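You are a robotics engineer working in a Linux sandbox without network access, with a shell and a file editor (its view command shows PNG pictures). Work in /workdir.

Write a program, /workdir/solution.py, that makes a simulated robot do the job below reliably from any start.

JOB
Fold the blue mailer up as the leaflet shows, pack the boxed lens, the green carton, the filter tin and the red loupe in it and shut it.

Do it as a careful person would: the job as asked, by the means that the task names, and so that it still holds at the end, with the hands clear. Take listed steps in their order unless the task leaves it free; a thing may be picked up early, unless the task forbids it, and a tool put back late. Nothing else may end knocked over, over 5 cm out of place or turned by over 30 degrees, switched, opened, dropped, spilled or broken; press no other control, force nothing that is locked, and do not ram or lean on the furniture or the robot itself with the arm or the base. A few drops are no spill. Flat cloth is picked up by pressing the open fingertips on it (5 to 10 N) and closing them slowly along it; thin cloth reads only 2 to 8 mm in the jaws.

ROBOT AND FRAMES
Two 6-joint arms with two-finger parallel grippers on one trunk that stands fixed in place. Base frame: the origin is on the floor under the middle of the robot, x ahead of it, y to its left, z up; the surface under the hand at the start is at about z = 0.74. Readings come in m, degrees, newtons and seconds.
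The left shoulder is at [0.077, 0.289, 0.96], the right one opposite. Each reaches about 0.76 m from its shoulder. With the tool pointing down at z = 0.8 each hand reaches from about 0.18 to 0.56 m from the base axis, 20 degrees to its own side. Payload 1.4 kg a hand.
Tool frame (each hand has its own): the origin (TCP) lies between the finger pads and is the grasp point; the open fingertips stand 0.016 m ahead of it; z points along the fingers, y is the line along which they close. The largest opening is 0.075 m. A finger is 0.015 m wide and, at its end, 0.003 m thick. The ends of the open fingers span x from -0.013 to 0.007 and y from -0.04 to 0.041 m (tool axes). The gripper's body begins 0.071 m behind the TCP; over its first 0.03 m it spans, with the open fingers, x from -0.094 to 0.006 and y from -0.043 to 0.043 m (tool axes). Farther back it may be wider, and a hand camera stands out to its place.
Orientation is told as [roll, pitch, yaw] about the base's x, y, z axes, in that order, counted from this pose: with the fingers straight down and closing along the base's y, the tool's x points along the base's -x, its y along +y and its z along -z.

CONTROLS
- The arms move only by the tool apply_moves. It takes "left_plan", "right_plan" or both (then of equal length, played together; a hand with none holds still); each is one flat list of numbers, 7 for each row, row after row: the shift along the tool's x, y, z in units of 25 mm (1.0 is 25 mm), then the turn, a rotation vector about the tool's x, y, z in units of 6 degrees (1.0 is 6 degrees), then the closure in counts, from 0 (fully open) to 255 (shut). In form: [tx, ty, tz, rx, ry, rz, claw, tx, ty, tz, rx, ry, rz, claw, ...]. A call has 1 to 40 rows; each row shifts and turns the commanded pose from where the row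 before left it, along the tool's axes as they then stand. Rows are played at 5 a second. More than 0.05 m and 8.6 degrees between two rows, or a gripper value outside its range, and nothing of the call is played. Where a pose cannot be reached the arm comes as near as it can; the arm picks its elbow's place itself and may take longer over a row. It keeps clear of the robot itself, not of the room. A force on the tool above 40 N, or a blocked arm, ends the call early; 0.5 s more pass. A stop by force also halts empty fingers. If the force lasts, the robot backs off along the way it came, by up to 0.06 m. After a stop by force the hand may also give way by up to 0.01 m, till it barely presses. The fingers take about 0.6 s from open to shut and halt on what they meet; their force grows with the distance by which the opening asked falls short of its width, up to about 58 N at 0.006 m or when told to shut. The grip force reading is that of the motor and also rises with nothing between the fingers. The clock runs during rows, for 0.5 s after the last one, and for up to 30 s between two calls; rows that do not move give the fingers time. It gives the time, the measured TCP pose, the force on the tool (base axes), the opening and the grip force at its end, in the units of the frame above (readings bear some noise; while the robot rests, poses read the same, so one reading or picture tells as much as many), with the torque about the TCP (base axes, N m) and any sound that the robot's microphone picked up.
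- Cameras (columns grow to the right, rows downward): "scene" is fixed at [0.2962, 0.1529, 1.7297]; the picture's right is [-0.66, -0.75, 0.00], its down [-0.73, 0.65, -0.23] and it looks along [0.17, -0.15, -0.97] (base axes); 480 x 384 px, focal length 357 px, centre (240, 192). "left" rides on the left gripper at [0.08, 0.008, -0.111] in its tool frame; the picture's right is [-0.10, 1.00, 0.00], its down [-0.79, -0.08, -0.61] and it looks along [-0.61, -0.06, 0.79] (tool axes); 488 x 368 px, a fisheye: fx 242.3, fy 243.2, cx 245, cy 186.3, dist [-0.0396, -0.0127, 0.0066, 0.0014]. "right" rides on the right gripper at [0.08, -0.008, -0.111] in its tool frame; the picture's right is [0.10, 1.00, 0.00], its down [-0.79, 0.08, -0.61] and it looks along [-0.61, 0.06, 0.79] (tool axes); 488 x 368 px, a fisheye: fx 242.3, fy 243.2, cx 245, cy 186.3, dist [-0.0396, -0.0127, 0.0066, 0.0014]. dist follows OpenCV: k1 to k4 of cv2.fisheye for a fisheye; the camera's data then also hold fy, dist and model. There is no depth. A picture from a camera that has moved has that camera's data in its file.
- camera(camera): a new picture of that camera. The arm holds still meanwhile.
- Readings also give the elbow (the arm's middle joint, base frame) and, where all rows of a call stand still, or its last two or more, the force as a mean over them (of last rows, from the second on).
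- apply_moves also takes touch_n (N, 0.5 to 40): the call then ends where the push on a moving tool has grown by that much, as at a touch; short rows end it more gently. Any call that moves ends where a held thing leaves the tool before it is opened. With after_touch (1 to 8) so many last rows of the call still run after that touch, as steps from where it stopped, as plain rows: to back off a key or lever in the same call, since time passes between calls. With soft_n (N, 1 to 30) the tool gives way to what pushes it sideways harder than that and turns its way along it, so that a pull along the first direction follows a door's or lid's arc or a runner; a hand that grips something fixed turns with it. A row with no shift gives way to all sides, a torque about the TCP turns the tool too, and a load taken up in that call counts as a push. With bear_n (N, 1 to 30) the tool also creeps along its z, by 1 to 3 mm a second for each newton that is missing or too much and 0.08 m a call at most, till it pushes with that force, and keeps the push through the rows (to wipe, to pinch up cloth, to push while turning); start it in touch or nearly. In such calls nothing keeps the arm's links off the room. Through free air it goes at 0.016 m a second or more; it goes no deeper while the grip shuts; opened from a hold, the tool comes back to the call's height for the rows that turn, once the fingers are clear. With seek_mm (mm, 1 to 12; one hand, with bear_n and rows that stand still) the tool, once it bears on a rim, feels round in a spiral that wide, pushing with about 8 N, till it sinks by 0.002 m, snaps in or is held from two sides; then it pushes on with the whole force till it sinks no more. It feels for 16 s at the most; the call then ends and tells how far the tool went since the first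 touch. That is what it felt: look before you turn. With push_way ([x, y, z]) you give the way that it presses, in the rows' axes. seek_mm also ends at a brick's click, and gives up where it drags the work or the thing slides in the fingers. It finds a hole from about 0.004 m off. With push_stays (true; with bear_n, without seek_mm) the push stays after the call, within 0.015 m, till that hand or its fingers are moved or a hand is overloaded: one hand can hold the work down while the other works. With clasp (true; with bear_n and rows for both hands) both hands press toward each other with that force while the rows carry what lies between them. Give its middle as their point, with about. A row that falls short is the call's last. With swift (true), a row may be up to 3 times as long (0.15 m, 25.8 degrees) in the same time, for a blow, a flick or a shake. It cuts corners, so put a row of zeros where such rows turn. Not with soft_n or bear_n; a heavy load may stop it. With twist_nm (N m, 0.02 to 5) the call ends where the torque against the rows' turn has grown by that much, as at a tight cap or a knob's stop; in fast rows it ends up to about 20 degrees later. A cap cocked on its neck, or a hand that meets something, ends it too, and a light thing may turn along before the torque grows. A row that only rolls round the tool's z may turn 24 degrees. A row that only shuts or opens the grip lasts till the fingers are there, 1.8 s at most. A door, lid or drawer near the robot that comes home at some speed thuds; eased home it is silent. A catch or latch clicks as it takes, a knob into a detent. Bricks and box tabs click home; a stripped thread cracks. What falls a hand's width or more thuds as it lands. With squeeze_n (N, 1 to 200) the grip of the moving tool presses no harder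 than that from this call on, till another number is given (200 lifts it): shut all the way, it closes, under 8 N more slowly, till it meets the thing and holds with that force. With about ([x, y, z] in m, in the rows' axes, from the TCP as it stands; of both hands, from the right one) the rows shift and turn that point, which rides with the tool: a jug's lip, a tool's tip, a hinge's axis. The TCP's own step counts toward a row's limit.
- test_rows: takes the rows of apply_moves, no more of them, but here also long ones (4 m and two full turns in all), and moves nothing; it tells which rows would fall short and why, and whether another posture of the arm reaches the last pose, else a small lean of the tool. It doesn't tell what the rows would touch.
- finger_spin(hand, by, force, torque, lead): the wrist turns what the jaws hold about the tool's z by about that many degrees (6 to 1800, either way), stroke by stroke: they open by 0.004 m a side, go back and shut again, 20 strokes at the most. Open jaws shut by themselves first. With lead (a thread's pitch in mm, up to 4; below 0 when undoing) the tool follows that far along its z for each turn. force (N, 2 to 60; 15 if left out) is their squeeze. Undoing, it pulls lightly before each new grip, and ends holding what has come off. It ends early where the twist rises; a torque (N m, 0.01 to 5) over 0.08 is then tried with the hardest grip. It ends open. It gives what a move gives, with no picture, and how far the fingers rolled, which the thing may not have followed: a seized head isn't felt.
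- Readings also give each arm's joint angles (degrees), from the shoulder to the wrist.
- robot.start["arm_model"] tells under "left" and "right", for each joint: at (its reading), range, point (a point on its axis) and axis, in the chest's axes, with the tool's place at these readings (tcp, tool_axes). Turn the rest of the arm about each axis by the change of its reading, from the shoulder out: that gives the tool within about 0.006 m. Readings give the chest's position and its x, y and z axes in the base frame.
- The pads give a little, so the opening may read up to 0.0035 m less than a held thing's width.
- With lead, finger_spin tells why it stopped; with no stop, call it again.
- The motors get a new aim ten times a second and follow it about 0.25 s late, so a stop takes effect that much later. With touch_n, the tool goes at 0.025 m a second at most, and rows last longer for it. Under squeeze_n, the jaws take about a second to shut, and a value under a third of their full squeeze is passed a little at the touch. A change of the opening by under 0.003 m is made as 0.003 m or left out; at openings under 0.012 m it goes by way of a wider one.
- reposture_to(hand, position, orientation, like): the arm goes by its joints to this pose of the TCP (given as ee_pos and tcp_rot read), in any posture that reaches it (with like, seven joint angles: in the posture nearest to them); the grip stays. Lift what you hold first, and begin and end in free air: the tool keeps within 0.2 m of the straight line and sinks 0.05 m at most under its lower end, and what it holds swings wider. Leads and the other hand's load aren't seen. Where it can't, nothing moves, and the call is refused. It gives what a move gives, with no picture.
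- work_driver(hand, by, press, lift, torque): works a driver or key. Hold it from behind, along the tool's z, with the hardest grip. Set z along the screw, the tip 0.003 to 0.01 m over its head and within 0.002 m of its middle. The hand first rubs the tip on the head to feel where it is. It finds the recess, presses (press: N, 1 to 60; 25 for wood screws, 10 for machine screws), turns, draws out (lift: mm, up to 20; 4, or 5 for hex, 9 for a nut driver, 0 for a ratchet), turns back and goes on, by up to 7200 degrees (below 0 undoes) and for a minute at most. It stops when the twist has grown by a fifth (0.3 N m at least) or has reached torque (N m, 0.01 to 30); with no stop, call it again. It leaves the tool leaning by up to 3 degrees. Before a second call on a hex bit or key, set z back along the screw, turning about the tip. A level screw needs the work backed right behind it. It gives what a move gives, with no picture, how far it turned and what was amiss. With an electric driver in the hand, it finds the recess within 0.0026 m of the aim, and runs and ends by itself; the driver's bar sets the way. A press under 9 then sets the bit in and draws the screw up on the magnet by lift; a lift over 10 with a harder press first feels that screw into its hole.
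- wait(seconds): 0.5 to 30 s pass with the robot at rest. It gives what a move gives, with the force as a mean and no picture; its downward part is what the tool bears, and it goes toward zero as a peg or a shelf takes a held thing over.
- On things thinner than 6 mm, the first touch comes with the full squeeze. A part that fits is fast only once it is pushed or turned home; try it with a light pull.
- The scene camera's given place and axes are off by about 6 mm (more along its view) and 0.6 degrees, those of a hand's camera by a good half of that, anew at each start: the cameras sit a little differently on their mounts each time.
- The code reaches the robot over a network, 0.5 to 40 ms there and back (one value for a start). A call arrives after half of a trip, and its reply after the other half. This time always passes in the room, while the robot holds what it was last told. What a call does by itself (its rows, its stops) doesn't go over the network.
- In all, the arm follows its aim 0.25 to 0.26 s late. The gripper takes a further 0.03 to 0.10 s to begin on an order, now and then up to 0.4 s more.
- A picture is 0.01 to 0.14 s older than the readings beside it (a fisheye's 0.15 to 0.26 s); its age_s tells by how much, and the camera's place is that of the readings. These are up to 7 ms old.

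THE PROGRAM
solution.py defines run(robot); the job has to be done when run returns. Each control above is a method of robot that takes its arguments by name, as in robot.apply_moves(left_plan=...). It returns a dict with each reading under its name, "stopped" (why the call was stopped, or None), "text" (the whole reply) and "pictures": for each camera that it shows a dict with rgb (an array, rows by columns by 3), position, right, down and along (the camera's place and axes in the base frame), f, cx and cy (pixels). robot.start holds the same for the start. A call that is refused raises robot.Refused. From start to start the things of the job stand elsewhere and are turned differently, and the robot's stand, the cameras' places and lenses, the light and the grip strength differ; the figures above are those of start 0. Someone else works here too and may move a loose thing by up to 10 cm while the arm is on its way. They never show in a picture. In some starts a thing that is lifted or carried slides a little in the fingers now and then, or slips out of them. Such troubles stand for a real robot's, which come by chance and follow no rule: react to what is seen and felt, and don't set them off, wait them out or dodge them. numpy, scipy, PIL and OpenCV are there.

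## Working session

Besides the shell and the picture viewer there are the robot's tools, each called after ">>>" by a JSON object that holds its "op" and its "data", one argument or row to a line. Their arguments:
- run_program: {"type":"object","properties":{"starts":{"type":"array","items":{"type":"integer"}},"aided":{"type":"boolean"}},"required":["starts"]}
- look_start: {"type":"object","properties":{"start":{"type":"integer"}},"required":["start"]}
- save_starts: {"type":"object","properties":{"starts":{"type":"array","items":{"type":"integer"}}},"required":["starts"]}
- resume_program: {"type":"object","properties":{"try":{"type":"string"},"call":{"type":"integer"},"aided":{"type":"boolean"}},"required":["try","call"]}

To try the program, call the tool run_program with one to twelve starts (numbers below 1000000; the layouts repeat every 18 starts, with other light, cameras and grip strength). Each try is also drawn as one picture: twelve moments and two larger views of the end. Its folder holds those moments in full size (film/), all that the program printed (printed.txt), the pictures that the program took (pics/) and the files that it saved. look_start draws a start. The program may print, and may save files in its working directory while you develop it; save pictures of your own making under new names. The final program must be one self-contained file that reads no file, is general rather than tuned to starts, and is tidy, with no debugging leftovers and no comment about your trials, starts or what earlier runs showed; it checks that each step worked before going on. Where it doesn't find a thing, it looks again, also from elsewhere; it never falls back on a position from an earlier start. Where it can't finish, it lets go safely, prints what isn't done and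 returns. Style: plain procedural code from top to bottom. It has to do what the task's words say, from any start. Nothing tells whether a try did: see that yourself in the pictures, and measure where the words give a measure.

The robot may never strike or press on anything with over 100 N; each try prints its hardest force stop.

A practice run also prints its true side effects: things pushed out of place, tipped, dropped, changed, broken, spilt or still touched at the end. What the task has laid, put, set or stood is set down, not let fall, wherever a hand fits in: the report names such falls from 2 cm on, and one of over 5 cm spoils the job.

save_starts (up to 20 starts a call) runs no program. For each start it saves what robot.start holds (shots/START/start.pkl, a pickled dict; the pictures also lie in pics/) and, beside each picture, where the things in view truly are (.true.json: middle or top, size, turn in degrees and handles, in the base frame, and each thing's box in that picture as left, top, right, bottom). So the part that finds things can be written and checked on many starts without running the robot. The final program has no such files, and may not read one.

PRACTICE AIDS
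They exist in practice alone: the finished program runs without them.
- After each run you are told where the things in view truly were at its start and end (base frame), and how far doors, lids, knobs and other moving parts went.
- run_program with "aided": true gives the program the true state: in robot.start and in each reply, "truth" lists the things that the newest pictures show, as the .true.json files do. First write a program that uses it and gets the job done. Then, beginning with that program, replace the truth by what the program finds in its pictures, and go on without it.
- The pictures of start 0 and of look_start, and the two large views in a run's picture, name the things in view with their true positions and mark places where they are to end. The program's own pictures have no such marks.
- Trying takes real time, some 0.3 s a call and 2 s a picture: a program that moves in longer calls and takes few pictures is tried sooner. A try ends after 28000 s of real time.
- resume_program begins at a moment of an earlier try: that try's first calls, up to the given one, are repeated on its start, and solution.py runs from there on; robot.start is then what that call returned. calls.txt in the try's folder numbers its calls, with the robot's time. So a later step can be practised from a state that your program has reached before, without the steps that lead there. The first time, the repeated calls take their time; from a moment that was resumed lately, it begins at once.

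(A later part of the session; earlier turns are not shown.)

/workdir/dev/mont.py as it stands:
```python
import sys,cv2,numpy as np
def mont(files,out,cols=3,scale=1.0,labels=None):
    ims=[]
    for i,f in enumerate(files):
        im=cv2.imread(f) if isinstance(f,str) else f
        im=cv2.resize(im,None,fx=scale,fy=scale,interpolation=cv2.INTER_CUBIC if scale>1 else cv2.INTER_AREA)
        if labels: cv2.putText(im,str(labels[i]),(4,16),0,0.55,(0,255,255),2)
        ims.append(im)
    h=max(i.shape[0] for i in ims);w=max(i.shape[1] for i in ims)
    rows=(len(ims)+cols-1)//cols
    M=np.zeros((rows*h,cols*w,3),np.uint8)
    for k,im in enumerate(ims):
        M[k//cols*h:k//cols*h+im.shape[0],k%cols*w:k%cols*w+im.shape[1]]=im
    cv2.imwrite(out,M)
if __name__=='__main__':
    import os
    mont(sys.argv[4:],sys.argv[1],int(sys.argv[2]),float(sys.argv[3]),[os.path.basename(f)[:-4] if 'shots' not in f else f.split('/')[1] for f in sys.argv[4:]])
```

```bash
cd /workdir; ls runs/002_start15 runs/002_start15/*/; cut -c1-400 runs/002_start15/printed.txt | head -70; cat runs/002_start15/calls.txt | cut -c1-200 | head -20; python3 dev/mont.py view/a.png 3 1 runs/002_start15/pics/*.png
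```

```text
runs/002_start15:
calls.txt
film
film.png
pics
printed.txt
solution.py

runs/002_start15/film/:
00_0s.png
01_6s.png
02_6s.png
03_11s.png
04_19s.png
05_19s.png
06_19s.png
07_24s.png
08_30s.png
09_32s.png
10_32s.png
11_32s.png

runs/002_start15/pics/:
000_left.json
000_left.png
000_right.json
000_right.png
000_scene.json
000_scene.png
017_left.json
017_left.png
021_right.json
021_right.png
022_scene.json
022_scene.png
024_right.json
024_right.png
025_left.json
025_left.png
027_right.json
027_right.png
030_right.json
030_right.png
035_left.json
035_left.png
036_scene.json
036_scene.png
/workdir/runs/002_start15 ['.link', 'solution.py', 'printed.txt', 'pics'] True ['Refused', 'start']
['stopped', 'text', 'time', 'left_ee_pos', 'left_tcp_rot', 'left_force', 'left_ft_torque', 'left_gripper_width', 'left_grip_force', 'left_joint angles', 'left_elbow', 'right_ee_pos', 'right_tcp_rot', 'right_force', 'right_ft_torque', 'right_gripper_width', 'right_grip_force', 'right_joint angles', 'right_elbow', 'chest position', 'chest axes', 'truth', 'pictures', 'arm_model']
left n 12 err mm [-1.6  1.8  2. ] [-0.5 -0.2  0.1] None [-2.0, 1.6, -0.3] [] 1.64
time: 3.0
left_ee_pos: [0.3484, 0.1218, 0.902]
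left_tcp_rot: [-0.5, -0.2, 0.1]
left_force: [-2.0, 1.6, -0.3]
left_ft_torque: [-0.01, -0.02, 0.03]
left_gripper_width: 0.0749
left_grip_force: 0.1
left_joint angles: [28.0, 24.6, 0.0, 92.4, 62.6, 89.7, 28.1]
left_elbow: [0.1749, 0.239, 1.1999]
right_ee_pos: [0.2492, -0.4805, 1.0232]
right_tcp_rot: [-0.8, -0.2, -0.3]
right_force: [0.6, 0.2, -0.3]
right_ft_torque: [0.0, -0.05, 0.01]
right_gripper_width: 0.0749
right_grip_force: 0.0
right_joint angles: [-37.5, 5.2, 0.0, 89.4, 84.9, 90.5, -37.2]
right_elbow: [0.0951, -0.3269, 1.223]
left joints allow a turn about the tool's z of: [150.0, -90.0]
chest position: [0.0, 0.0001, 0.9599]
chest axes: [[1.0, 0.0, 0.0], [0.0, 1.0, 0.0], [0.0, 0.0, 1.0]]
['stopped', 'text', 'time', 'left_ee_pos', 'left_tcp_rot', 'left_force', 'left_ft_torque', 'left_gripper_width', 'left_grip_force', 'left_joint angles', 'left_elbow', 'right_ee_pos', 'right_tcp_rot', 'right_force', 'right_ft_torque', 'right_gripper_width', 'right_grip_force', 'right_joint angles', 'right_elbow', "left joints allow a turn about the tool's z of", 'chest position', 'chest axes', 'tru
[0.3493 0.1211 0.9014] [-0.5, -0.2, 0.0]
[0.3494 0.1211 0.9014] [-0.5, -0.2, 0.0]
[0.3494 0.1211 0.9014] [-0.5, -0.2, 0.0]
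[0.3491 0.1205 0.9015] [-0.5, -0.3, 0.1]
[0.3485 0.1199 0.9012] [-0.5, -0.3, 0.1]
[0.3449 0.1205 0.8991] [-0.2, 0.3, 0.0]
[0.3428 0.1207 0.8979] [0.0, 0.6, 0.0]
[0.3406 0.1205 0.8973] [0.0, 0.8, 0.0]
[0.3406 0.121  0.8975] [0.1, 0.8, 0.1]
[0.3408 0.1212 0.8974] [0.1, 0.8, 0.1]
[0.3413 0.1215 0.8975] [0.0, 0.8, 0.2]
[0.3447 0.1198 0.8995] [-0.3, 0.2, 0.2]
[0.3473 0.1191 0.901 ] [-0.4, -0.1, 0.2]
taken ['stopped', 'text', 'taken', 'truth', 'pictures'] 0.5778722763061523
[{'name': 'blue mailer', 'centre': [0.409, -0.049, 0.741], 'size': [0.186, 0.118, 0.003], 'yaw': -109.0, 'tilt': 0, 'foot_top_z': [0.74, 0.743]}, {'name': 'boxed lens', 'centre': [0.576, 0.228, 0.753], 'size': [0.052, 0.036, 0.027], 'yaw': -111.0, 'tilt': 0, 'foot_top_z': [0.74, 0.767]}, {'name': 'blue mailer inside', 'top': [0.413, -0.05, 0.743], 'size': [0.142, 0.091], 'yaw': -109.0}, {'name': '
right n 11 err mm [-5.   0.5  0.9] [0.2 0.4 0.3] None [-1.6, -0.2, -0.3] [] 1.47
right n 11 err mm [ 2.6 -3.3 -4.2] [-1.   0.6 -1.1] None [1.3, 0.9, 0.0] [] 1.62
left n 1 err mm [-0.3  0.7 -0.1] [ 0.3  0.1 -0.1] None [-1.6, 0.1, 0.5] [] 0.7
left n 13 err mm [ 3.   1.4 -5. ] [0.8 0.8 0.7] None [1.7, -1.5, 0.4] [] 1.69
left n 1 err mm [0.1 0.2 0.4] [ 0.1 -0.1 -0.3] None [1.3, 0.1, 0.4] [] 0.63
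right n 10 err mm [ 3.   4.3 -2.7] [ 1.  -0.5  1.4] None [0.2, 0.2, -0.6] [] 1.26
left n 14 err mm [-5.5 -2.2  6.6] [-0.9 -0.6 -1.1] None [-1.9, 2.0, 0.3] [] 1.82
left n 6 err mm [-92.6  27.5  30.4] [-1.3 -1.9  0. ] None [-1.3, 1.2, 0.0] [] 0.81
left hand would fall short: row 1 (row 1: the arm can't take that pose from this posture; short by 0.06 m and 0.0 degrees; no clear posture reaches the last pose from here; it does with the tool turned by [0.0, -15.0, 0.0] degrees about the base axes)
1 3.0 s apply_moves
2 3.9 s apply_moves
3 4.8 s apply_moves
4 5.8 s apply_moves
5 6.5 s apply_moves
6 7.2 s apply_moves
7 8.0 s apply_moves
8 8.7 s apply_moves
9 9.4 s apply_moves
10 10.2 s apply_moves
11 10.9 s apply_moves
12 11.6 s apply_moves
13 12.4 s apply_moves
14 13.1 s apply_moves
15 13.1 s camera
16 15.9 s apply_moves
17 18.7 s apply_moves
18 18.7 s camera
19 18.8 s camera
20 20.0 s apply_moves
```

View /workdir/view/a.png

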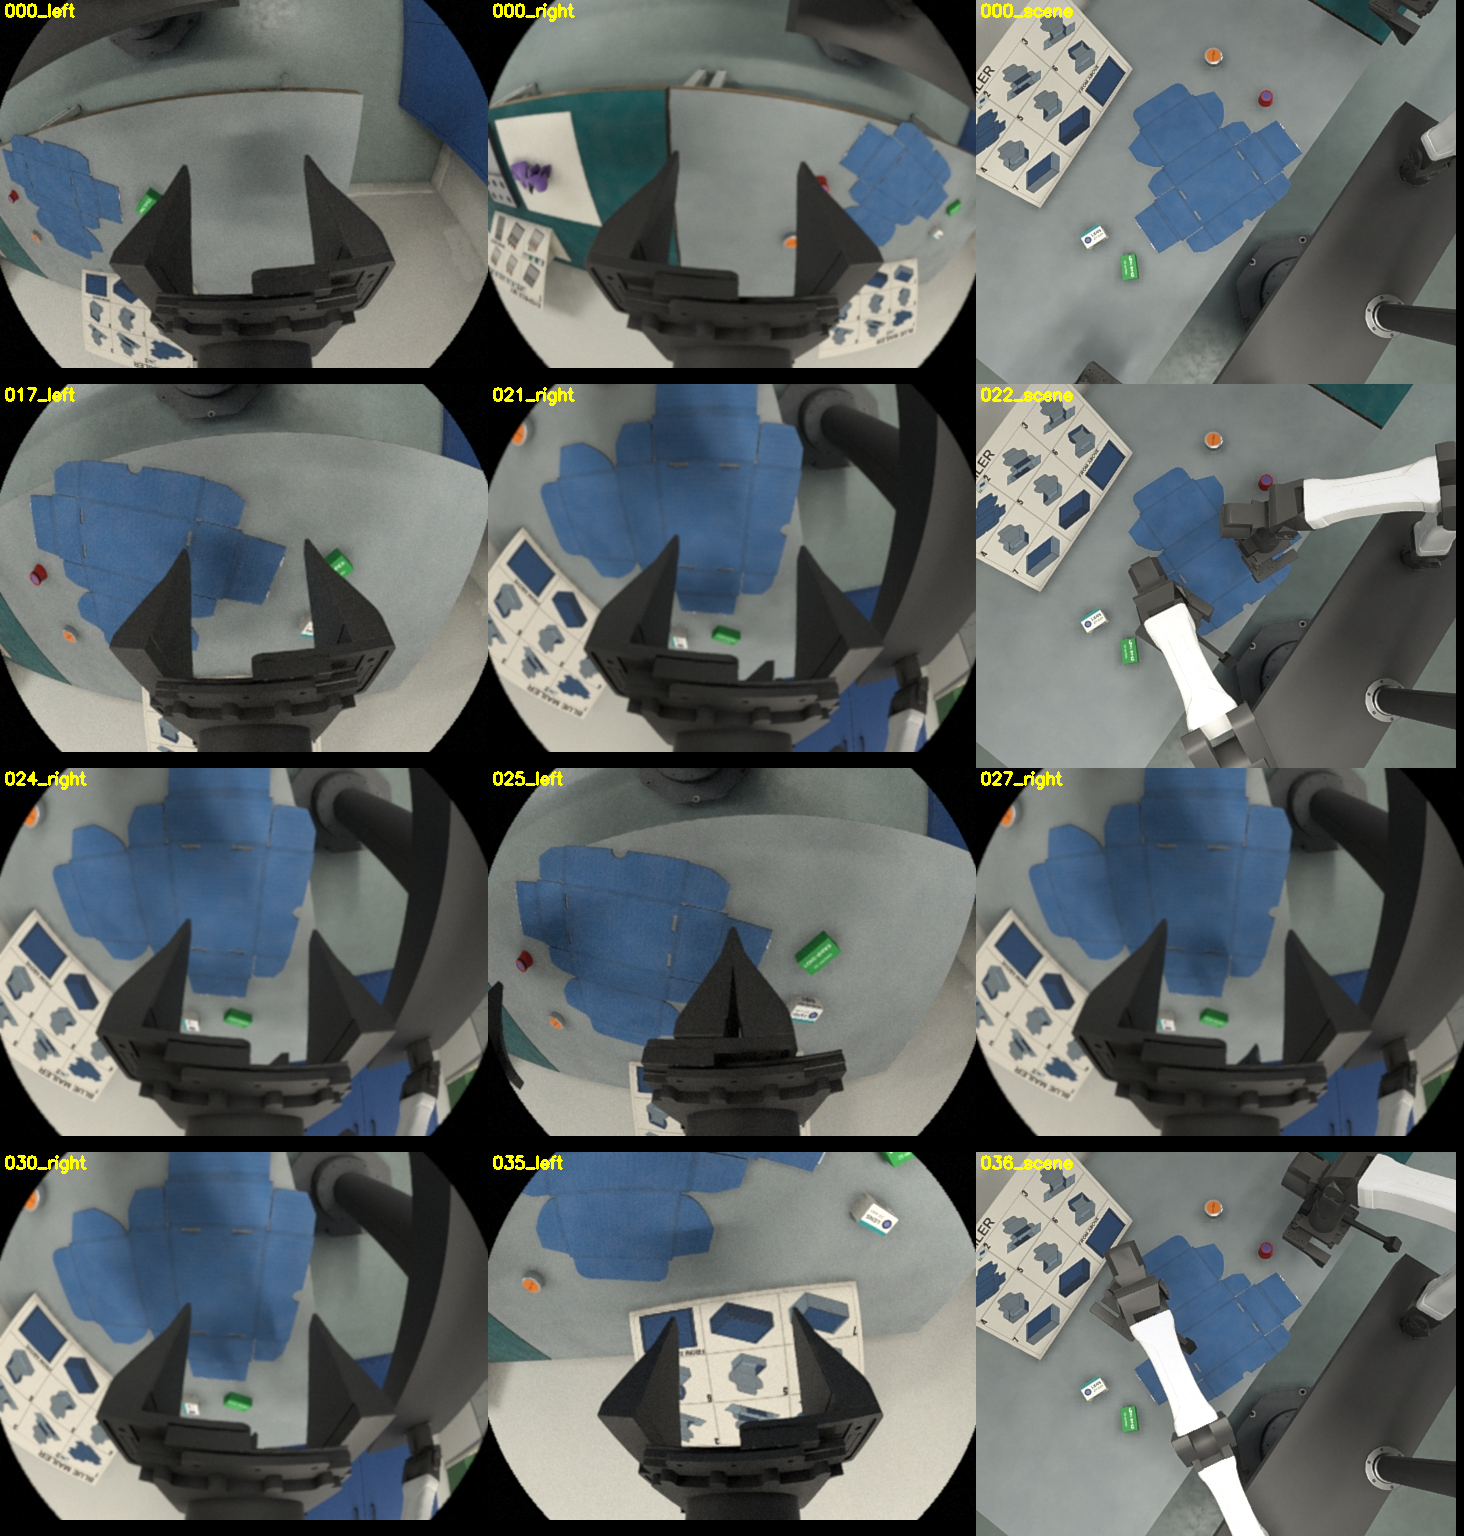

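View /workdir/runs/002_start15/film.png

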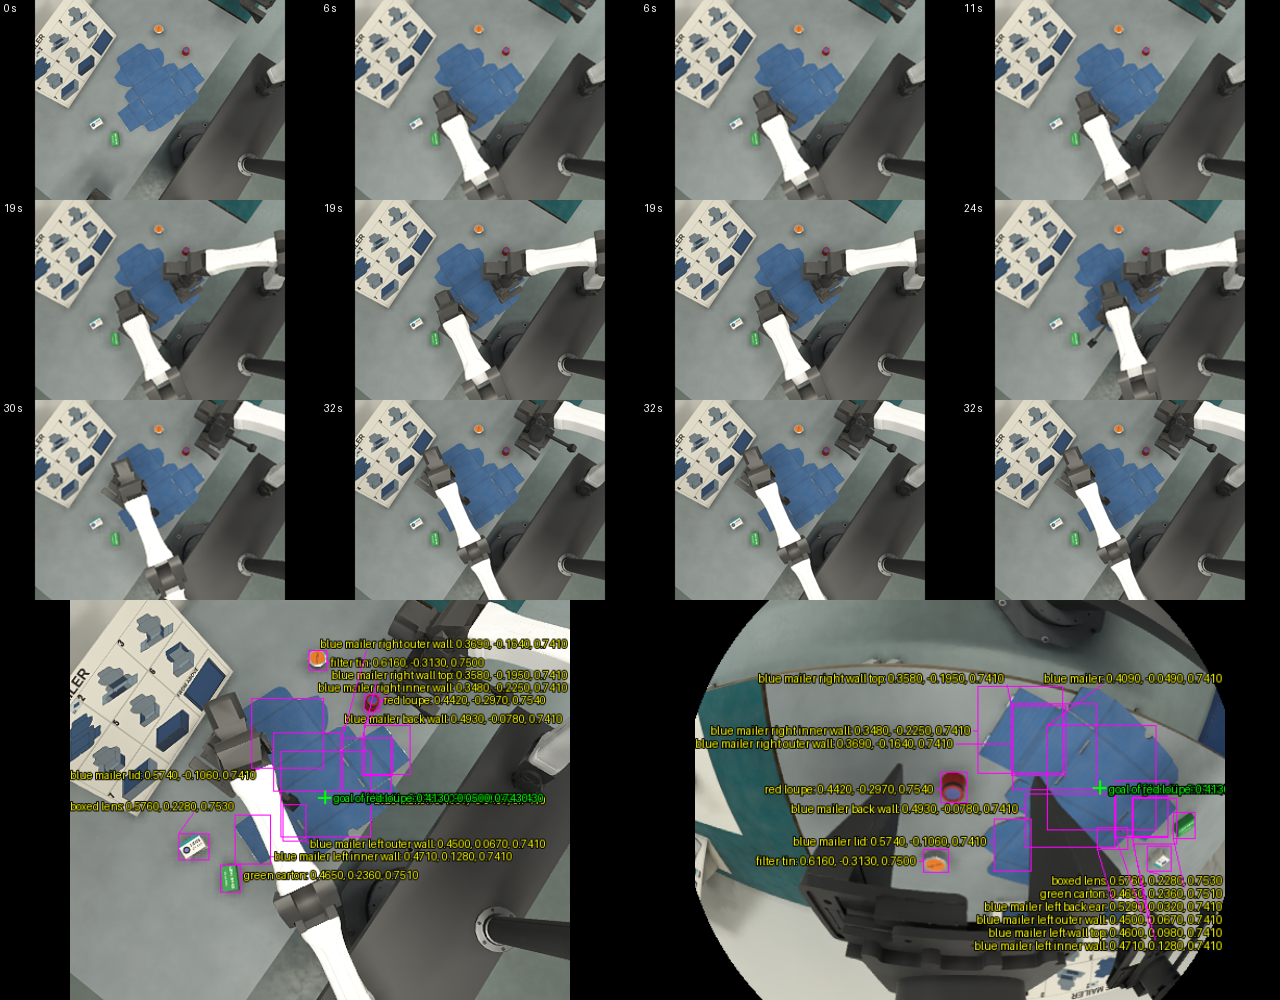

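```bash
cd /workdir; cat > dev/kin.py <<'E'
import numpy as np
from scipy.spatial.transform import Rotation as Rot
R0=np.diag([-1.,1,-1])
def rpy(r,p,y): return Rot.from_euler('xyz',[r,p,y],degrees=True).as_matrix()@R0
def to_rpy(R): return Rot.from_matrix(R@R0).as_euler('xyz',degrees=True)
def rot(axis,deg):
    x,y,z=axis; a=np.radians(deg); c,s=np.cos(a),np.sin(a); C=1-c
    return np.array([[c+x*x*C,x*y*C-z*s,x*z*C+y*s],[y*x*C+z*s,c+y*y*C,y*z*C-x*s],[z*x*C-y*s,z*y*C+x*s,c+z*z*C]])
def rotvec(R): return Rot.from_matrix(R).as_rotvec()
J6=[0,1,3,4,5,6]
def make_arm(start,h):
    m=start['arm_model'][h]; c=np.array(start['chest position'])
    ax=np.array(m['axis'])[J6]; ax/=np.linalg.norm(ax,axis=1)[:,None]
    return dict(at=np.array(m['at'])[J6],rng=np.array(m['range'])[J6],pt=np.array(m['point'])[J6]+c,ax=ax,tcp=np.array(m['tcp'])+c,R=Rot.from_matrix(np.array(m['tool_axes']).T).as_matrix())
def fk(A,q,full=False):
    R=np.eye(3);t=np.zeros(3);P=[];X=[]
    for i in range(6):
        P.append(R@A['pt'][i]+t);X.append(R@A['ax'][i])
        r=rot(A['ax'][i],q[i]-A['at'][i])
        t=t+R@(A['pt'][i]-r@A['pt'][i]);R=R@r
    p=R@A['tcp']+t;R=R@A['R']
    if not full: return p,R
    P=np.array(P);X=np.array(X)
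    return p,R,np.vstack([np.cross(X,p-P).T,X.T]),P
def ik(A,p,R,q0=None,it=40):
    if q0 is None:
        az=np.degrees(np.arctan2(*(p-0.19*R[:,2]-A['pt'][0])[1::-1]))
        a0=np.degrees(np.arctan2(*(A['pt'][3]-A['pt'][0])[1::-1]))
        q0=np.array([A['at'][0]+(az-a0)*A['ax'][0][2],45,90,40,90,0.])
        _,Q=fk(A,q0); w=Q.T@R[:,0]; q0[5]=np.clip(np.degrees(np.arctan2(w[1],w[0]))*np.sign(A['ax'][5]@A['R'][:,2]),-117,117)
    q=np.array(q0,float)
    for k in range(it):
        pp,RR,J,_=fk(A,q,True)
        e=np.r_[p-pp,rotvec(R@RR.T)*0.2];J[3:]*=0.2
        if np.linalg.norm(e)<2e-5: break
        dq=np.degrees(np.linalg.solve(J.T@J+1e-5*np.eye(6),J.T@e))
        q=np.clip(q+dq*min(1,25/np.abs(dq).max()),A['rng'][:,0],A['rng'][:,1])
    return q,np.linalg.norm(e)
def margin(A,q): return np.minimum(q-A['rng'][:,0],A['rng'][:,1]-q).min()
def frame(z,x):
    z=np.array(z,float);z/=np.linalg.norm(z);x=np.array(x,float);x-=z*(x@z);x/=np.linalg.norm(x)
    return np.c_[x,np.cross(z,x),z]
E
cat > dev/cam.py <<'E'
import numpy as np,cv2,json
def load(path):
    c=json.load(open(path[:-4]+'.json'))
    c={k:(np.array(v) if isinstance(v,list) else v) for k,v in c.items()}
    c['rgb']=cv2.imread(path)[:,:,::-1].copy();return c
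def axes(c):
    u,_,v=np.linalg.svd(np.c_[c['right'],c['down'],c['along']]);return u@v
def lens(c,v):
    if c.get('model')=='fisheye':
        r=np.hypot(v[...,0],v[...,1])+1e-12;t=np.arctan2(r,v[...,2]);k=c['dist'];t2=t*t
        d=t*(1+t2*(k[0]+t2*(k[1]+t2*(k[2]+t2*k[3]))))/r
        return np.stack([c['cx']+c['f']*d*v[...,0],c['cy']+c['fy']*d*v[...,1]],-1)
    return np.stack([c['cx']+c['f']*v[...,0]/v[...,2],c['cy']+c['f']*v[...,1]/v[...,2]],-1)
def proj(c,P): return lens(c,(np.asarray(P)-c['position'])@axes(c))
def unlens(c,uv):
    uv=np.asarray(uv,float)
    x=(uv[...,0]-c['cx'])/c['f'];y=(uv[...,1]-c['cy'])/c.get('fy',c['f'])
    if c.get('model')=='fisheye':
        d=np.hypot(x,y)+1e-12;t=d.copy();k=c['dist']
        for _ in range(8):
            t2=t*t;t=d/(1+t2*(k[0]+t2*(k[1]+t2*(k[2]+t2*k[3]))))
        return np.stack([np.sin(t)*x/d,np.sin(t)*y/d,np.cos(t)],-1)
    v=np.stack([x,y,np.ones_like(x)],-1);return v/np.linalg.norm(v,axis=-1,keepdims=True)
def ray(c,uv): return unlens(c,uv)@axes(c).T
def warp(c,P):
    uv=proj(c,P).astype(np.float32);return cv2.remap(c['rgb'],uv[...,0],uv[...,1],cv2.INTER_CUBIC)
E
cat > dev/lib.py <<'E'
import numpy as np,pickle,sys
from kin import *
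np.set_printoptions(suppress=True,linewidth=200,precision=3)
class S: pass
LOG=[]
def log(*a):
    with open('log.txt','a') as f: print(*a,file=f)
def save():
    pickle.dump(LOG,open('log.pkl','wb'))
def pose(h): return np.array(S.last[h+'_ee_pos']),rpy(*S.last[h+'_tcp_rot'])
def joints(h): return np.array(S.last[h+'_joint angles'])[J6]
def init(robot):
    S.r=robot;S.last=robot.start;S.arm={h:make_arm(robot.start,h) for h in ('left','right')}
    S.cmd={h:pose(h) for h in S.arm};S.claw={h:0 for h in S.arm};S.truth={};S.n=0
    truth(robot.start)
def truth(r):
    for t in r.get('truth',[]): S.truth[t['name'].replace('blue mailer ','')]=t
def angles():
    return ' '.join(f"{''.join(w[0] for w in n.split())}={t['now']:.0f}" for n,t in sorted(S.truth.items()) if 'now' in t and abs(t['now'])>0.6)
def mstate():
    m=S.truth['blue mailer'];return f"M {m['centre']} yaw {m['yaw']} tilt {m['tilt']} "+angles()
def rows(h,way):
    p,R=S.cmd[h];out=[]
    for p1,R1,c in way:
        out+=list(R.T@(p1-p)/0.025)+list(np.degrees(rotvec(R.T@R1))/6)+[c];p,R=p1,R1
    return [float(v) for v in out]
def line(p,R,p1,R1,c0,c1,n):
    rv=rotvec(R.T@R1)
    return [(p+(p1-p)*k/n,R@Rot.from_rotvec(rv*k/n).as_matrix(),c1) for k in range(1,n+1)]
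def play(ways,**kw):
    n=max(len(w) for w in ways.values())
    ways={h:w+[w[-1]]*(n-len(w)) for h,w in ways.items()}
    for i in range(0,n,40):
        S.last=S.r.apply_moves(**{h+'_plan':rows(h,w[i:i+40]) for h,w in ways.items()},**kw);S.n+=1
        truth(S.last)
        for h,w in ways.items():
            S.cmd[h]=w[i:i+40][-1][:2];S.claw[h]=w[i:i+40][-1][2]
            q,Q=pose(h)
            log(S.n,h,'p',np.round(q*1000,1),'err',np.round((q-S.cmd[h][0])*1000,1),np.round(np.degrees(rotvec(Q@S.cmd[h][1].T)),1),'F',S.last[h+'_force'],'w',S.last[h+'_gripper_width'],S.last['stopped'] or '',[l for l in S.last['text'].split('\n') if 'sound' in l or 'hear' in l or 'short' in l] or '')
        LOG.append(dict(kind='move',cmd=dict(S.cmd),r={k:v for k,v in S.last.items() if k!='pictures'}))
        if S.last['stopped']: break
    return S.last
def way_to(h,p1,R1=None,claw=None,step=0.03,turn=7,start=None):
    p,R=start or S.cmd[h];p1=np.array(p1,float);R1=R if R1 is None else R1;claw=S.claw[h] if claw is None else claw
    n=int(max(1,np.ceil(np.linalg.norm(p1-p)/step),np.ceil(np.degrees(np.linalg.norm(rotvec(R.T@R1)))/turn)))
    return line(p,R,p1,R1,S.claw[h],claw,n)
def go(h,p1,R1=None,claw=None,step=0.03,turn=7,**kw):
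    return play({h:way_to(h,p1,R1,claw,step,turn)},**kw)
def joint_way(h,p1,R1,claw=None):
    A=S.arm[h];q0,_=ik(A,*S.cmd[h],joints(h));q1,e=ik(A,np.array(p1,float),R1)
    assert e<1e-3,('unreachable',h,p1,q1,e)
    claw=S.claw[h] if claw is None else claw
    n=1
    while True:
        w=[fk(A,q0+(q1-q0)*k/n) for k in range(n+1)]
        if all(np.linalg.norm(a[0]-b[0])<0.04 and np.degrees(np.linalg.norm(rotvec(a[1].T@b[1])))<8 for a,b in zip(w,w[1:])): break
        n+=1
    return [(p,R,claw) for p,R in w[1:]]
def jgo(h,p1,R1,claw=None): return play({h:joint_way(h,p1,R1,claw)})
def look(c,tag=''):
    r=S.r.camera(camera=c);S.n+=1;truth(r)
    LOG.append(dict(kind='pic',cam=c,tag=tag,pic=r['pictures'][c],cmd=dict(S.cmd),truth=r.get('truth'),r={k:v for k,v in S.last.items() if k!='pictures'}))
    if 'blue mailer' in S.truth: log(S.n,'look',c,tag,mstate())
    return r['pictures'][c]
E
cat > dev/t.py <<'E'
import sys,pickle;sys.path.insert(0,'/workdir/dev')
from lib import *
st=pickle.load(open('/workdir/shots/15/start.pkl','rb'))
A={h:make_arm(st,h) for h in ('left','right')}
for h in A:
    p,R=fk(A[h],np.array(st[h+'_joint angles'])[J6]);print(p-st[h+'_ee_pos'],to_rpy(R),st[h+'_tcp_rot'])
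    print(fk(A[h],[0,0,90,0,90,0],True)[3],fk(A[h],[0,0,90,0,90,0]))
print(ik(A['left'],np.array([0.3484, 0.1218, 0.902]),rpy(-.5,-.2,.1)))
for z,x in [([0,1,-.5],[0,0,1]),([0,1,0],[0,0,1]),([0.5,1,-.3],[0,0,1])]:
  print(ik(A['right'],np.array([0.4,-0.02,0.9]),frame(z,x)))
E
python3 dev/t.py
```

```text
[ 0.  0. -0.] [ 0.391  0.333 -0.004] [0.3, 0.4, 0.0]
[[0.06  0.3   0.919]
 [0.08  0.3   0.96 ]
 [0.08  0.3   1.224]
 [0.325 0.3   1.284]
 [0.399 0.3   1.323]
 [0.434 0.3   1.284]] (array([0.565, 0.3  , 1.24 ]), array([[-0.,  0.,  1.],
       [ 0.,  1., -0.],
       [-1.,  0., -0.]]))
[ 0.     0.    -0.001] [-0.694 -0.088 -0.301] [-0.8, -0.2, -0.3]
[[ 0.06  -0.3    0.919]
 [ 0.08  -0.3    0.96 ]
 [ 0.08  -0.3    1.224]
 [ 0.325 -0.3    1.284]
 [ 0.399 -0.3    1.323]
 [ 0.434 -0.3    1.284]] (array([ 0.565, -0.3  ,  1.24 ]), array([[-0., -0.,  1.],
       [ 0.,  1.,  0.],
       [-1.,  0., -0.]]))
(array([28.037, 24.59 , 92.342, 62.652, 89.651, 28.142]), np.float64(2.6554867415424415e-06))
(array([ 18.109,  30.309, 122.454,  -4.643,  31.777, 118.   ]), np.float64(0.029221104714898877))
(array([ 17.601,  61.711, 121.518, -88.   ,  16.676, 118.   ]), np.float64(0.2067528436588248))
(array([ 23.783,  40.153, 145.751, -76.694,  51.951, 118.   ]), np.float64(0.17824541784114917))
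```

```bash
cd /workdir; cat > dev/t.py <<'E'
import sys,pickle;sys.path.insert(0,'/workdir/dev')
from lib import *
st=pickle.load(open('/workdir/shots/15/start.pkl','rb'))
A={h:make_arm(st,h) for h in ('left','right')}
for x in ([0,0,1],[0,0,-1],[1,1,0],[-1,-1,0]):
  for p in ([.5,-.08,.88],[.55,-.08,.88]):
    print(x,p,ik(A['left'],np.array(p),frame([1,-1,0],x)))
for y in (-60,-45,0):
    print(ik(A['right'],np.array([0.42,-.12,0.98]),rpy(0,0,y)))
E
python3 dev/t.py
```

```text
[0, 0, 1] [0.5, -0.08, 0.88] (array([  41.423,   68.184,  108.195,  -86.384,   86.423, -118.   ]), np.float64(0.22160593266507972))
[0, 0, 1] [0.55, -0.08, 0.88] (array([  37.235,   71.266,   96.858,  -78.129,   82.235, -118.   ]), np.float64(0.22160597731924753))
[0, 0, -1] [0.5, -0.08, 0.88] (array([ 39.148,  46.789, 116.119, -72.911,  84.15 ,   0.001]), np.float64(3.164072059630818e-08))
[0, 0, -1] [0.55, -0.08, 0.88] (array([ 35.175,  51.699, 104.299, -66.002,  80.176,   0.   ]), np.float64(1.099526587059174e-08))
[1, 1, 0] [0.5, -0.08, 0.88] (array([ 45.232,  55.237, 114.487, -79.728,  90.233, -89.999]), np.float64(6.585453977980232e-07))
[1, 1, 0] [0.55, -0.08, 0.88] (array([ 40.71 ,  58.929, 103.777, -72.71 ,  85.711, -89.999]), np.float64(2.45544925787644e-07))
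[-1, -1, 0] [0.5, -0.08, 0.88] (array([ 33.194,  56.065, 111.963, -78.032,  78.195,  90.   ]), np.float64(4.4337529026138437e-07))
[-1, -1, 0] [0.55, -0.08, 0.88] (array([ 29.82 ,  60.677,  99.09 , -69.771,  74.821,  90.   ]), np.float64(1.2946583252997708e-07))
(array([20.348, 31.424, 64.339, 84.225, 90.   , 80.348]), np.float64(1.1593262472038979e-06))
(array([20.812, 34.594, 59.341, 86.053, 90.   , 65.812]), np.float64(2.6299986864175334e-06))
(array([23.99 , 42.711, 45.682, 88.   , 90.   , 23.991]), np.float64(0.01977517995009095))
```

```bash
cd /workdir; cat > solution.py <<'E'
import sys;sys.path.insert(0,'/workdir/dev')
from lib import *
def run(robot):
  init(robot)
  try:
    jgo('left',[.5,-.06,.86],frame([1,-1,0],[1,1,0]),255)
    jgo('right',[0.40,-.2,0.98],rpy(0,0,-60))
    go('right',[0.42,-.10,0.97],rpy(0,0,-70))
    look('right');look('scene')
    go('left',[.5,-.06,.86],None,0);look('right')
    go('right',[0.40,-.2,0.98],rpy(0,0,-60))
    go('left',[.5,-.06,.89]);
    go('left',[.5,-.06,.89],frame([1,-1,0],[0,0,-1]),255)
    go('right',[0.42,-.12,1.01],rpy(0,10,-70))
    look('right');look('scene')
    go('left',[.5,-.06,.89],None,0);look('right');look('scene')
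    go('right',[0.40,-.3,0.98],rpy(0,0,-60))
    go('left',[.5,-.06,.86],frame([1,-1,0],[1,1,0]),255);look('scene')
  finally: save()
E
```

```text
(no output)
```

>>> {"op": "run_program", "data": {
  "starts": [9]
}}

```text
start 9: the program ran to its end; ended at 23 s after 19 calls; force stops 0; side effects: none; picture: runs/003_start9/film.png
truly, at the start (base frame, m): blue mailer middle [0.343, 0.021, 0.741], turned -84.0 degrees; boxed lens middle [0.386, 0.372, 0.753], turned -152.0 degrees; blue mailer inside top [0.347, 0.021, 0.743], turned -84.0 degrees; green carton middle [0.425, 0.247, 0.751], turned -14.0 degrees; filter tin middle [0.482, -0.371, 0.75], turned 25.0 degrees; red loupe middle [0.402, -0.314, 0.754], turned -134.0 degrees; blue mailer left outer wall middle [0.33, 0.143, 0.741], turned to -0.0 degrees (shut 90.0, open 0.0); blue mailer left front ear middle [0.245, 0.127, 0.741], turned to -0.0 degrees (shut 90.0, open 0.0); blue mailer left wall top middle [0.327, 0.175, 0.741], turned to 0.0 degrees (shut 90.0, open 0.0); blue mailer left inner wall middle [0.323, 0.207, 0.741], turned to 0.0 degrees (shut 90.0, open 0.0); blue mailer front wall middle [0.256, 0.012, 0.741], turned to 0.0 degrees (shut 90.0, open 0.0); blue mailer left back ear middle [0.417, 0.145, 0.741], turned to 0.0 degrees (shut 90.0, open 0.0); blue mailer right front ear middle [0.269, -0.103, 0.741], turned to -0.0 degrees (shut 90.0, open 0.0); blue mailer back wall middle [0.431, 0.03, 0.741], turned to -0.0 degrees (shut 90.0, open 0.0); blue mailer right outer wall middle [0.356, -0.101, 0.741], turned to -0.0 degrees (shut 90.0, open 0.0); blue mailer right wall top middle [0.359, -0.133, 0.741], turned to 0.0 degrees (shut 90.0, open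 0.0)
truly, at the end (base frame, m): blue mailer middle [0.343, 0.021, 0.741], turned -84.0 degrees; boxed lens middle [0.386, 0.372, 0.753], turned -152.0 degrees; blue mailer inside top [0.347, 0.021, 0.743], turned -84.0 degrees; green carton middle [0.425, 0.247, 0.751], turned -14.0 degrees; filter tin middle [0.482, -0.371, 0.75], turned 25.0 degrees; red loupe middle [0.402, -0.314, 0.754], turned -134.0 degrees; blue mailer right lid wing middle [0.528, -0.063, 0.741], turned to 0.0 degrees (shut 90.0, open 0.0); blue mailer right back ear middle [0.441, -0.085, 0.741], turned to 0.0 degrees (shut 90.0, open 0.0); blue mailer lid middle [0.516, 0.039, 0.741], turned to -0.0 degrees (shut 90.0, open 0.0); blue mailer back wall middle [0.431, 0.03, 0.741], turned to -0.0 degrees (shut 90.0, open 0.0); blue mailer tuck flap middle [0.599, 0.048, 0.741], turned to -0.0 degrees (shut 90.0, open 0.0); blue mailer right outer wall middle [0.356, -0.101, 0.741], turned to -0.0 degrees (shut 90.0, open 0.0); blue mailer right wall top middle [0.359, -0.133, 0.741], turned to 0.0 degrees (shut 90.0, open 0.0); blue mailer right inner wall middle [0.362, -0.165, 0.741], turned to 0.0 degrees (shut 90.0, open 0.0); blue mailer left lid wing middle [0.507, 0.142, 0.741], turned to 0.0 degrees (shut 90.0, open 0.0); mailer leaflet middle [0.742, -0.043, 0.873], turned -84.0 degrees
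truly, parts that move: blue mailer left outer wall turns from 90 (shut) to 0 (open) degrees: -0 at the start, -0 to -0 on the way, -0 at the end; blue mailer left front ear turns from 90 (shut) to 0 (open) degrees: -0 at the start, -0 to -0 on the way, -0 at the end; blue mailer left wall top turns from 90 (shut) to 0 (open) degrees: 0 at the start, 0 to 0 on the way, 0 at the end; blue mailer left inner wall turns from 90 (shut) to 0 (open) degrees: 0 at the start, 0 to 0 on the way, 0 at the end; blue mailer front wall turns from 90 (shut) to 0 (open) degrees: 0 at the start, 0 to 0 on the way, 0 at the end; blue mailer left back ear turns from 90 (shut) to 0 (open) degrees: 0 at the start, 0 to 0 on the way, 0 at the end; blue mailer right front ear turns from 90 (shut) to 0 (open) degrees: -0 at the start, -0 to -0 on the way, -0 at the end; blue mailer back wall turns from 90 (shut) to 0 (open) degrees: -0 at the start, -0 to -0 on the way, -0 at the end
```

```bash
cd /workdir; cat > dev/t.py <<'E'
import sys,pickle;sys.path.insert(0,'/workdir/dev')
from lib import *
from cam import *
from mont import mont
L=pickle.load(open('runs/003_start9/log.pkl','rb'))
ims=[]
for e in L:
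    if e['kind']!='pic' or e['cam']!='right': continue
    c=e['pic'];p=np.array(e['r']['left_ee_pos']);R=rpy(*e['r']['left_tcp_rot'])
    g=np.arange(-0.2,0.05,0.0004);h=np.arange(-0.11,0.11,0.0004)
    Z,X=np.meshgrid(g,h)
    lat=0 if abs(R[2,0])<0.5 else 1
    P=p+Z[...,None]*R[:,2]+X[...,None]*R[:,lat]
    im=warp(c,P);im=(255*(im/255.)**0.6).astype(np.uint8)[:,:,::-1].copy()
    for z in np.arange(-0.2,0.05,0.02):
        for x in np.arange(-0.1,0.11,0.02):
            cv2.circle(im,(int((z+.2)/.0004),int((x+.11)/.0004)),4 if abs(z)+abs(x)<1e-6 else 1,(0,0,255),-1)
    ims.append(im)
mont(ims,'view/a.png',2,1)
E
python3 dev/t.py; python3 dev/mont.py view/b.png 2 1.5 $(ls runs/003_start9/pics/*scene.png | tail -4)
```

```text
(no output)
```

View /workdir/view/a.png

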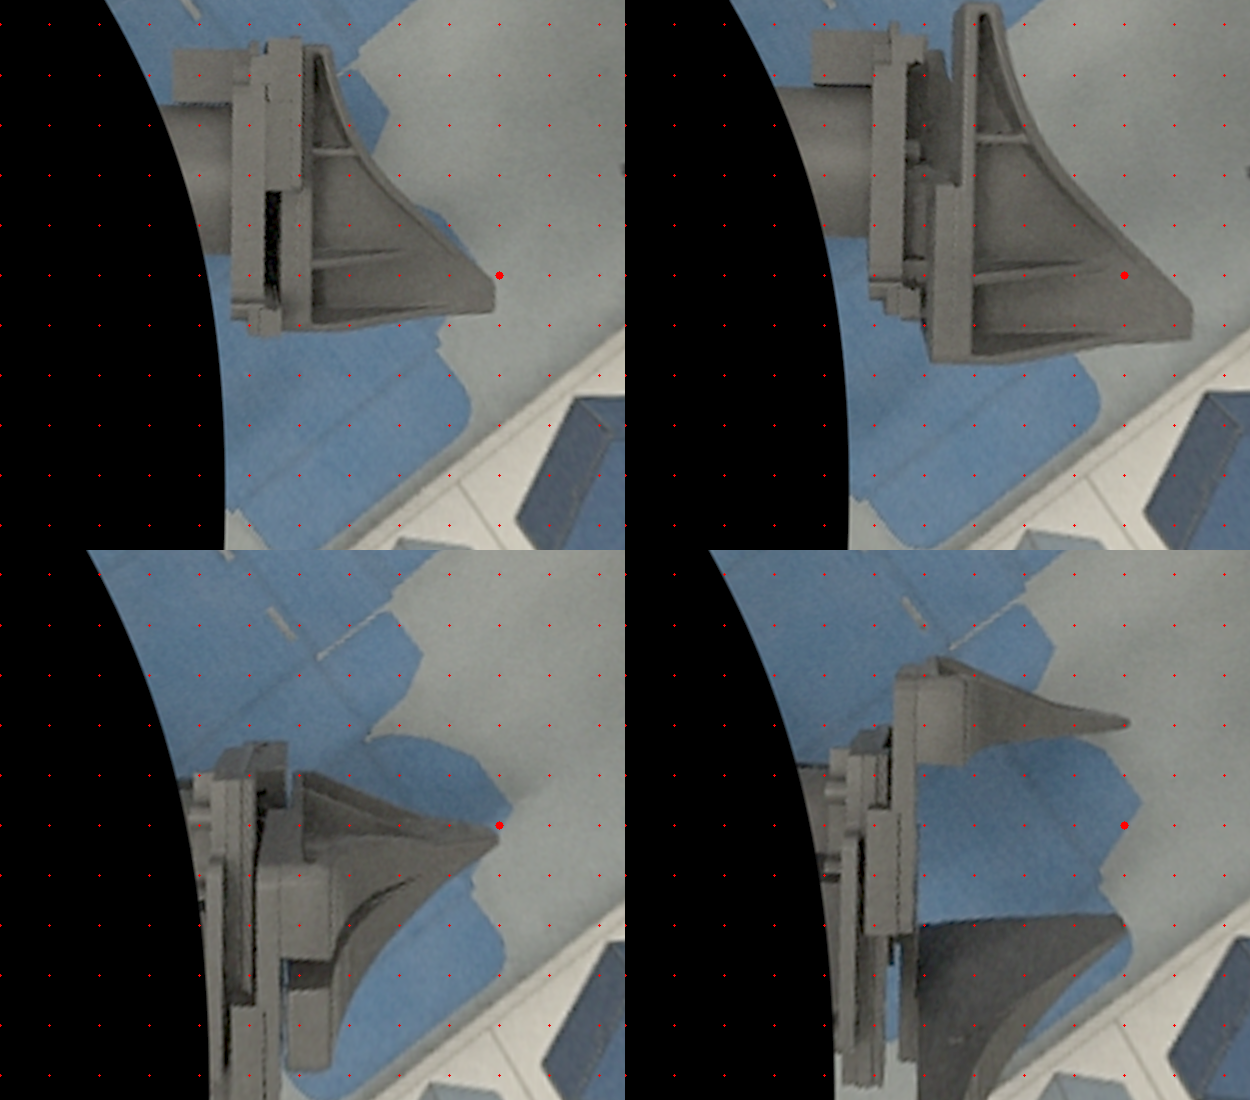

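View /workdir/view/b.png

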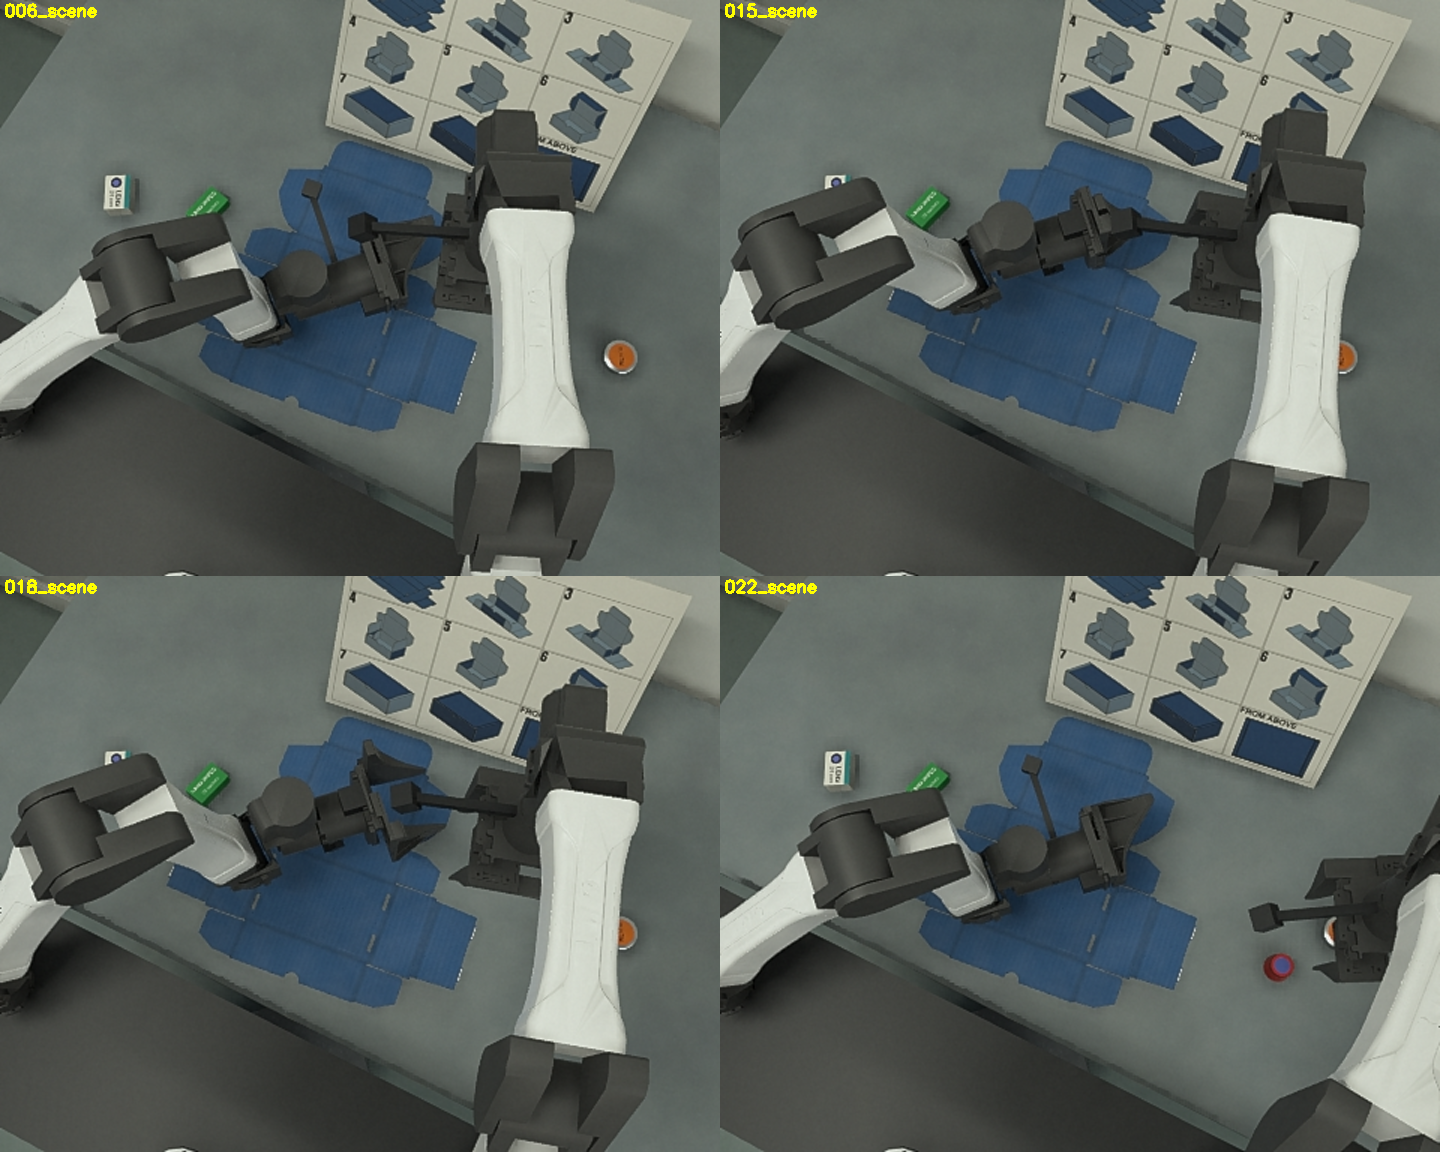

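```bash
cd /workdir; cat > dev/t.py <<'E'
import sys,pickle;sys.path.insert(0,'/workdir/dev')
from lib import *
from cam import *
from mont import mont
# average the rectified scene pictures after ECC alignment
res=0.0004
X,Y=np.meshgrid(np.arange(-0.24,0.24,res),np.arange(0.30,-0.14,-res))
acc=0;W=0;ref=None
for s in [15,1,11,17,4,9,14,6,7,12,5,3]:
    c=load(f'shots/{s}/pics/000_scene.png')
    m=[t for t in json.load(open(f'shots/{s}/pics/000_scene.true.json'))['things'] if t['name']=='blue mailer']
    if not m: continue
    m=m[0];R=rot([0,0,1],m['yaw'])
    P=np.array(m['centre'])+[0,0,0.001]+X[...,None]*R[:,0]+Y[...,None]*R[:,1]
    im=warp(c,P).astype(np.float32)
    b=(im[...,2]-im[...,0])/(im.sum(-1)+10)
    bb=cv2.GaussianBlur(np.clip(b,0.1,0.22),(0,0),4)
    if ref is None: ref=bb;cv2.imwrite('view/ref.png',im[:,:,::-1]);continue
    if s==1:
        M=np.eye(2,3,dtype=np.float32)
        _,M=cv2.findTransformECC(cv2.GaussianBlur(ref,(0,0),10),cv2.GaussianBlur(bb,(0,0),10),M,cv2.MOTION_EUCLIDEAN)
        print(M)
        o=np.clip(im[:,:,::-1]*1.6,0,255).astype(np.uint8).copy()
        for x in np.arange(-0.24,0.24,0.02):
            for y in np.arange(-0.14,0.3,0.02):
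                cv2.circle(o,(int(round((x+.24)/res)),int(round((.3-y)/res))),4 if abs(x)+abs(y)<1e-6 else 1,(0,0,255),-1)
        cv2.imwrite('view/a.png',o)
E
python3 dev/t.py
```

```text
[[  1.     -0.013 -25.154]
 [  0.013   1.     31.238]][ WARN:0@0.294] global loadsave.cpp:1063 imwrite_ Unsupported depth image for selected encoder is fallbacked to CV_8U.
```

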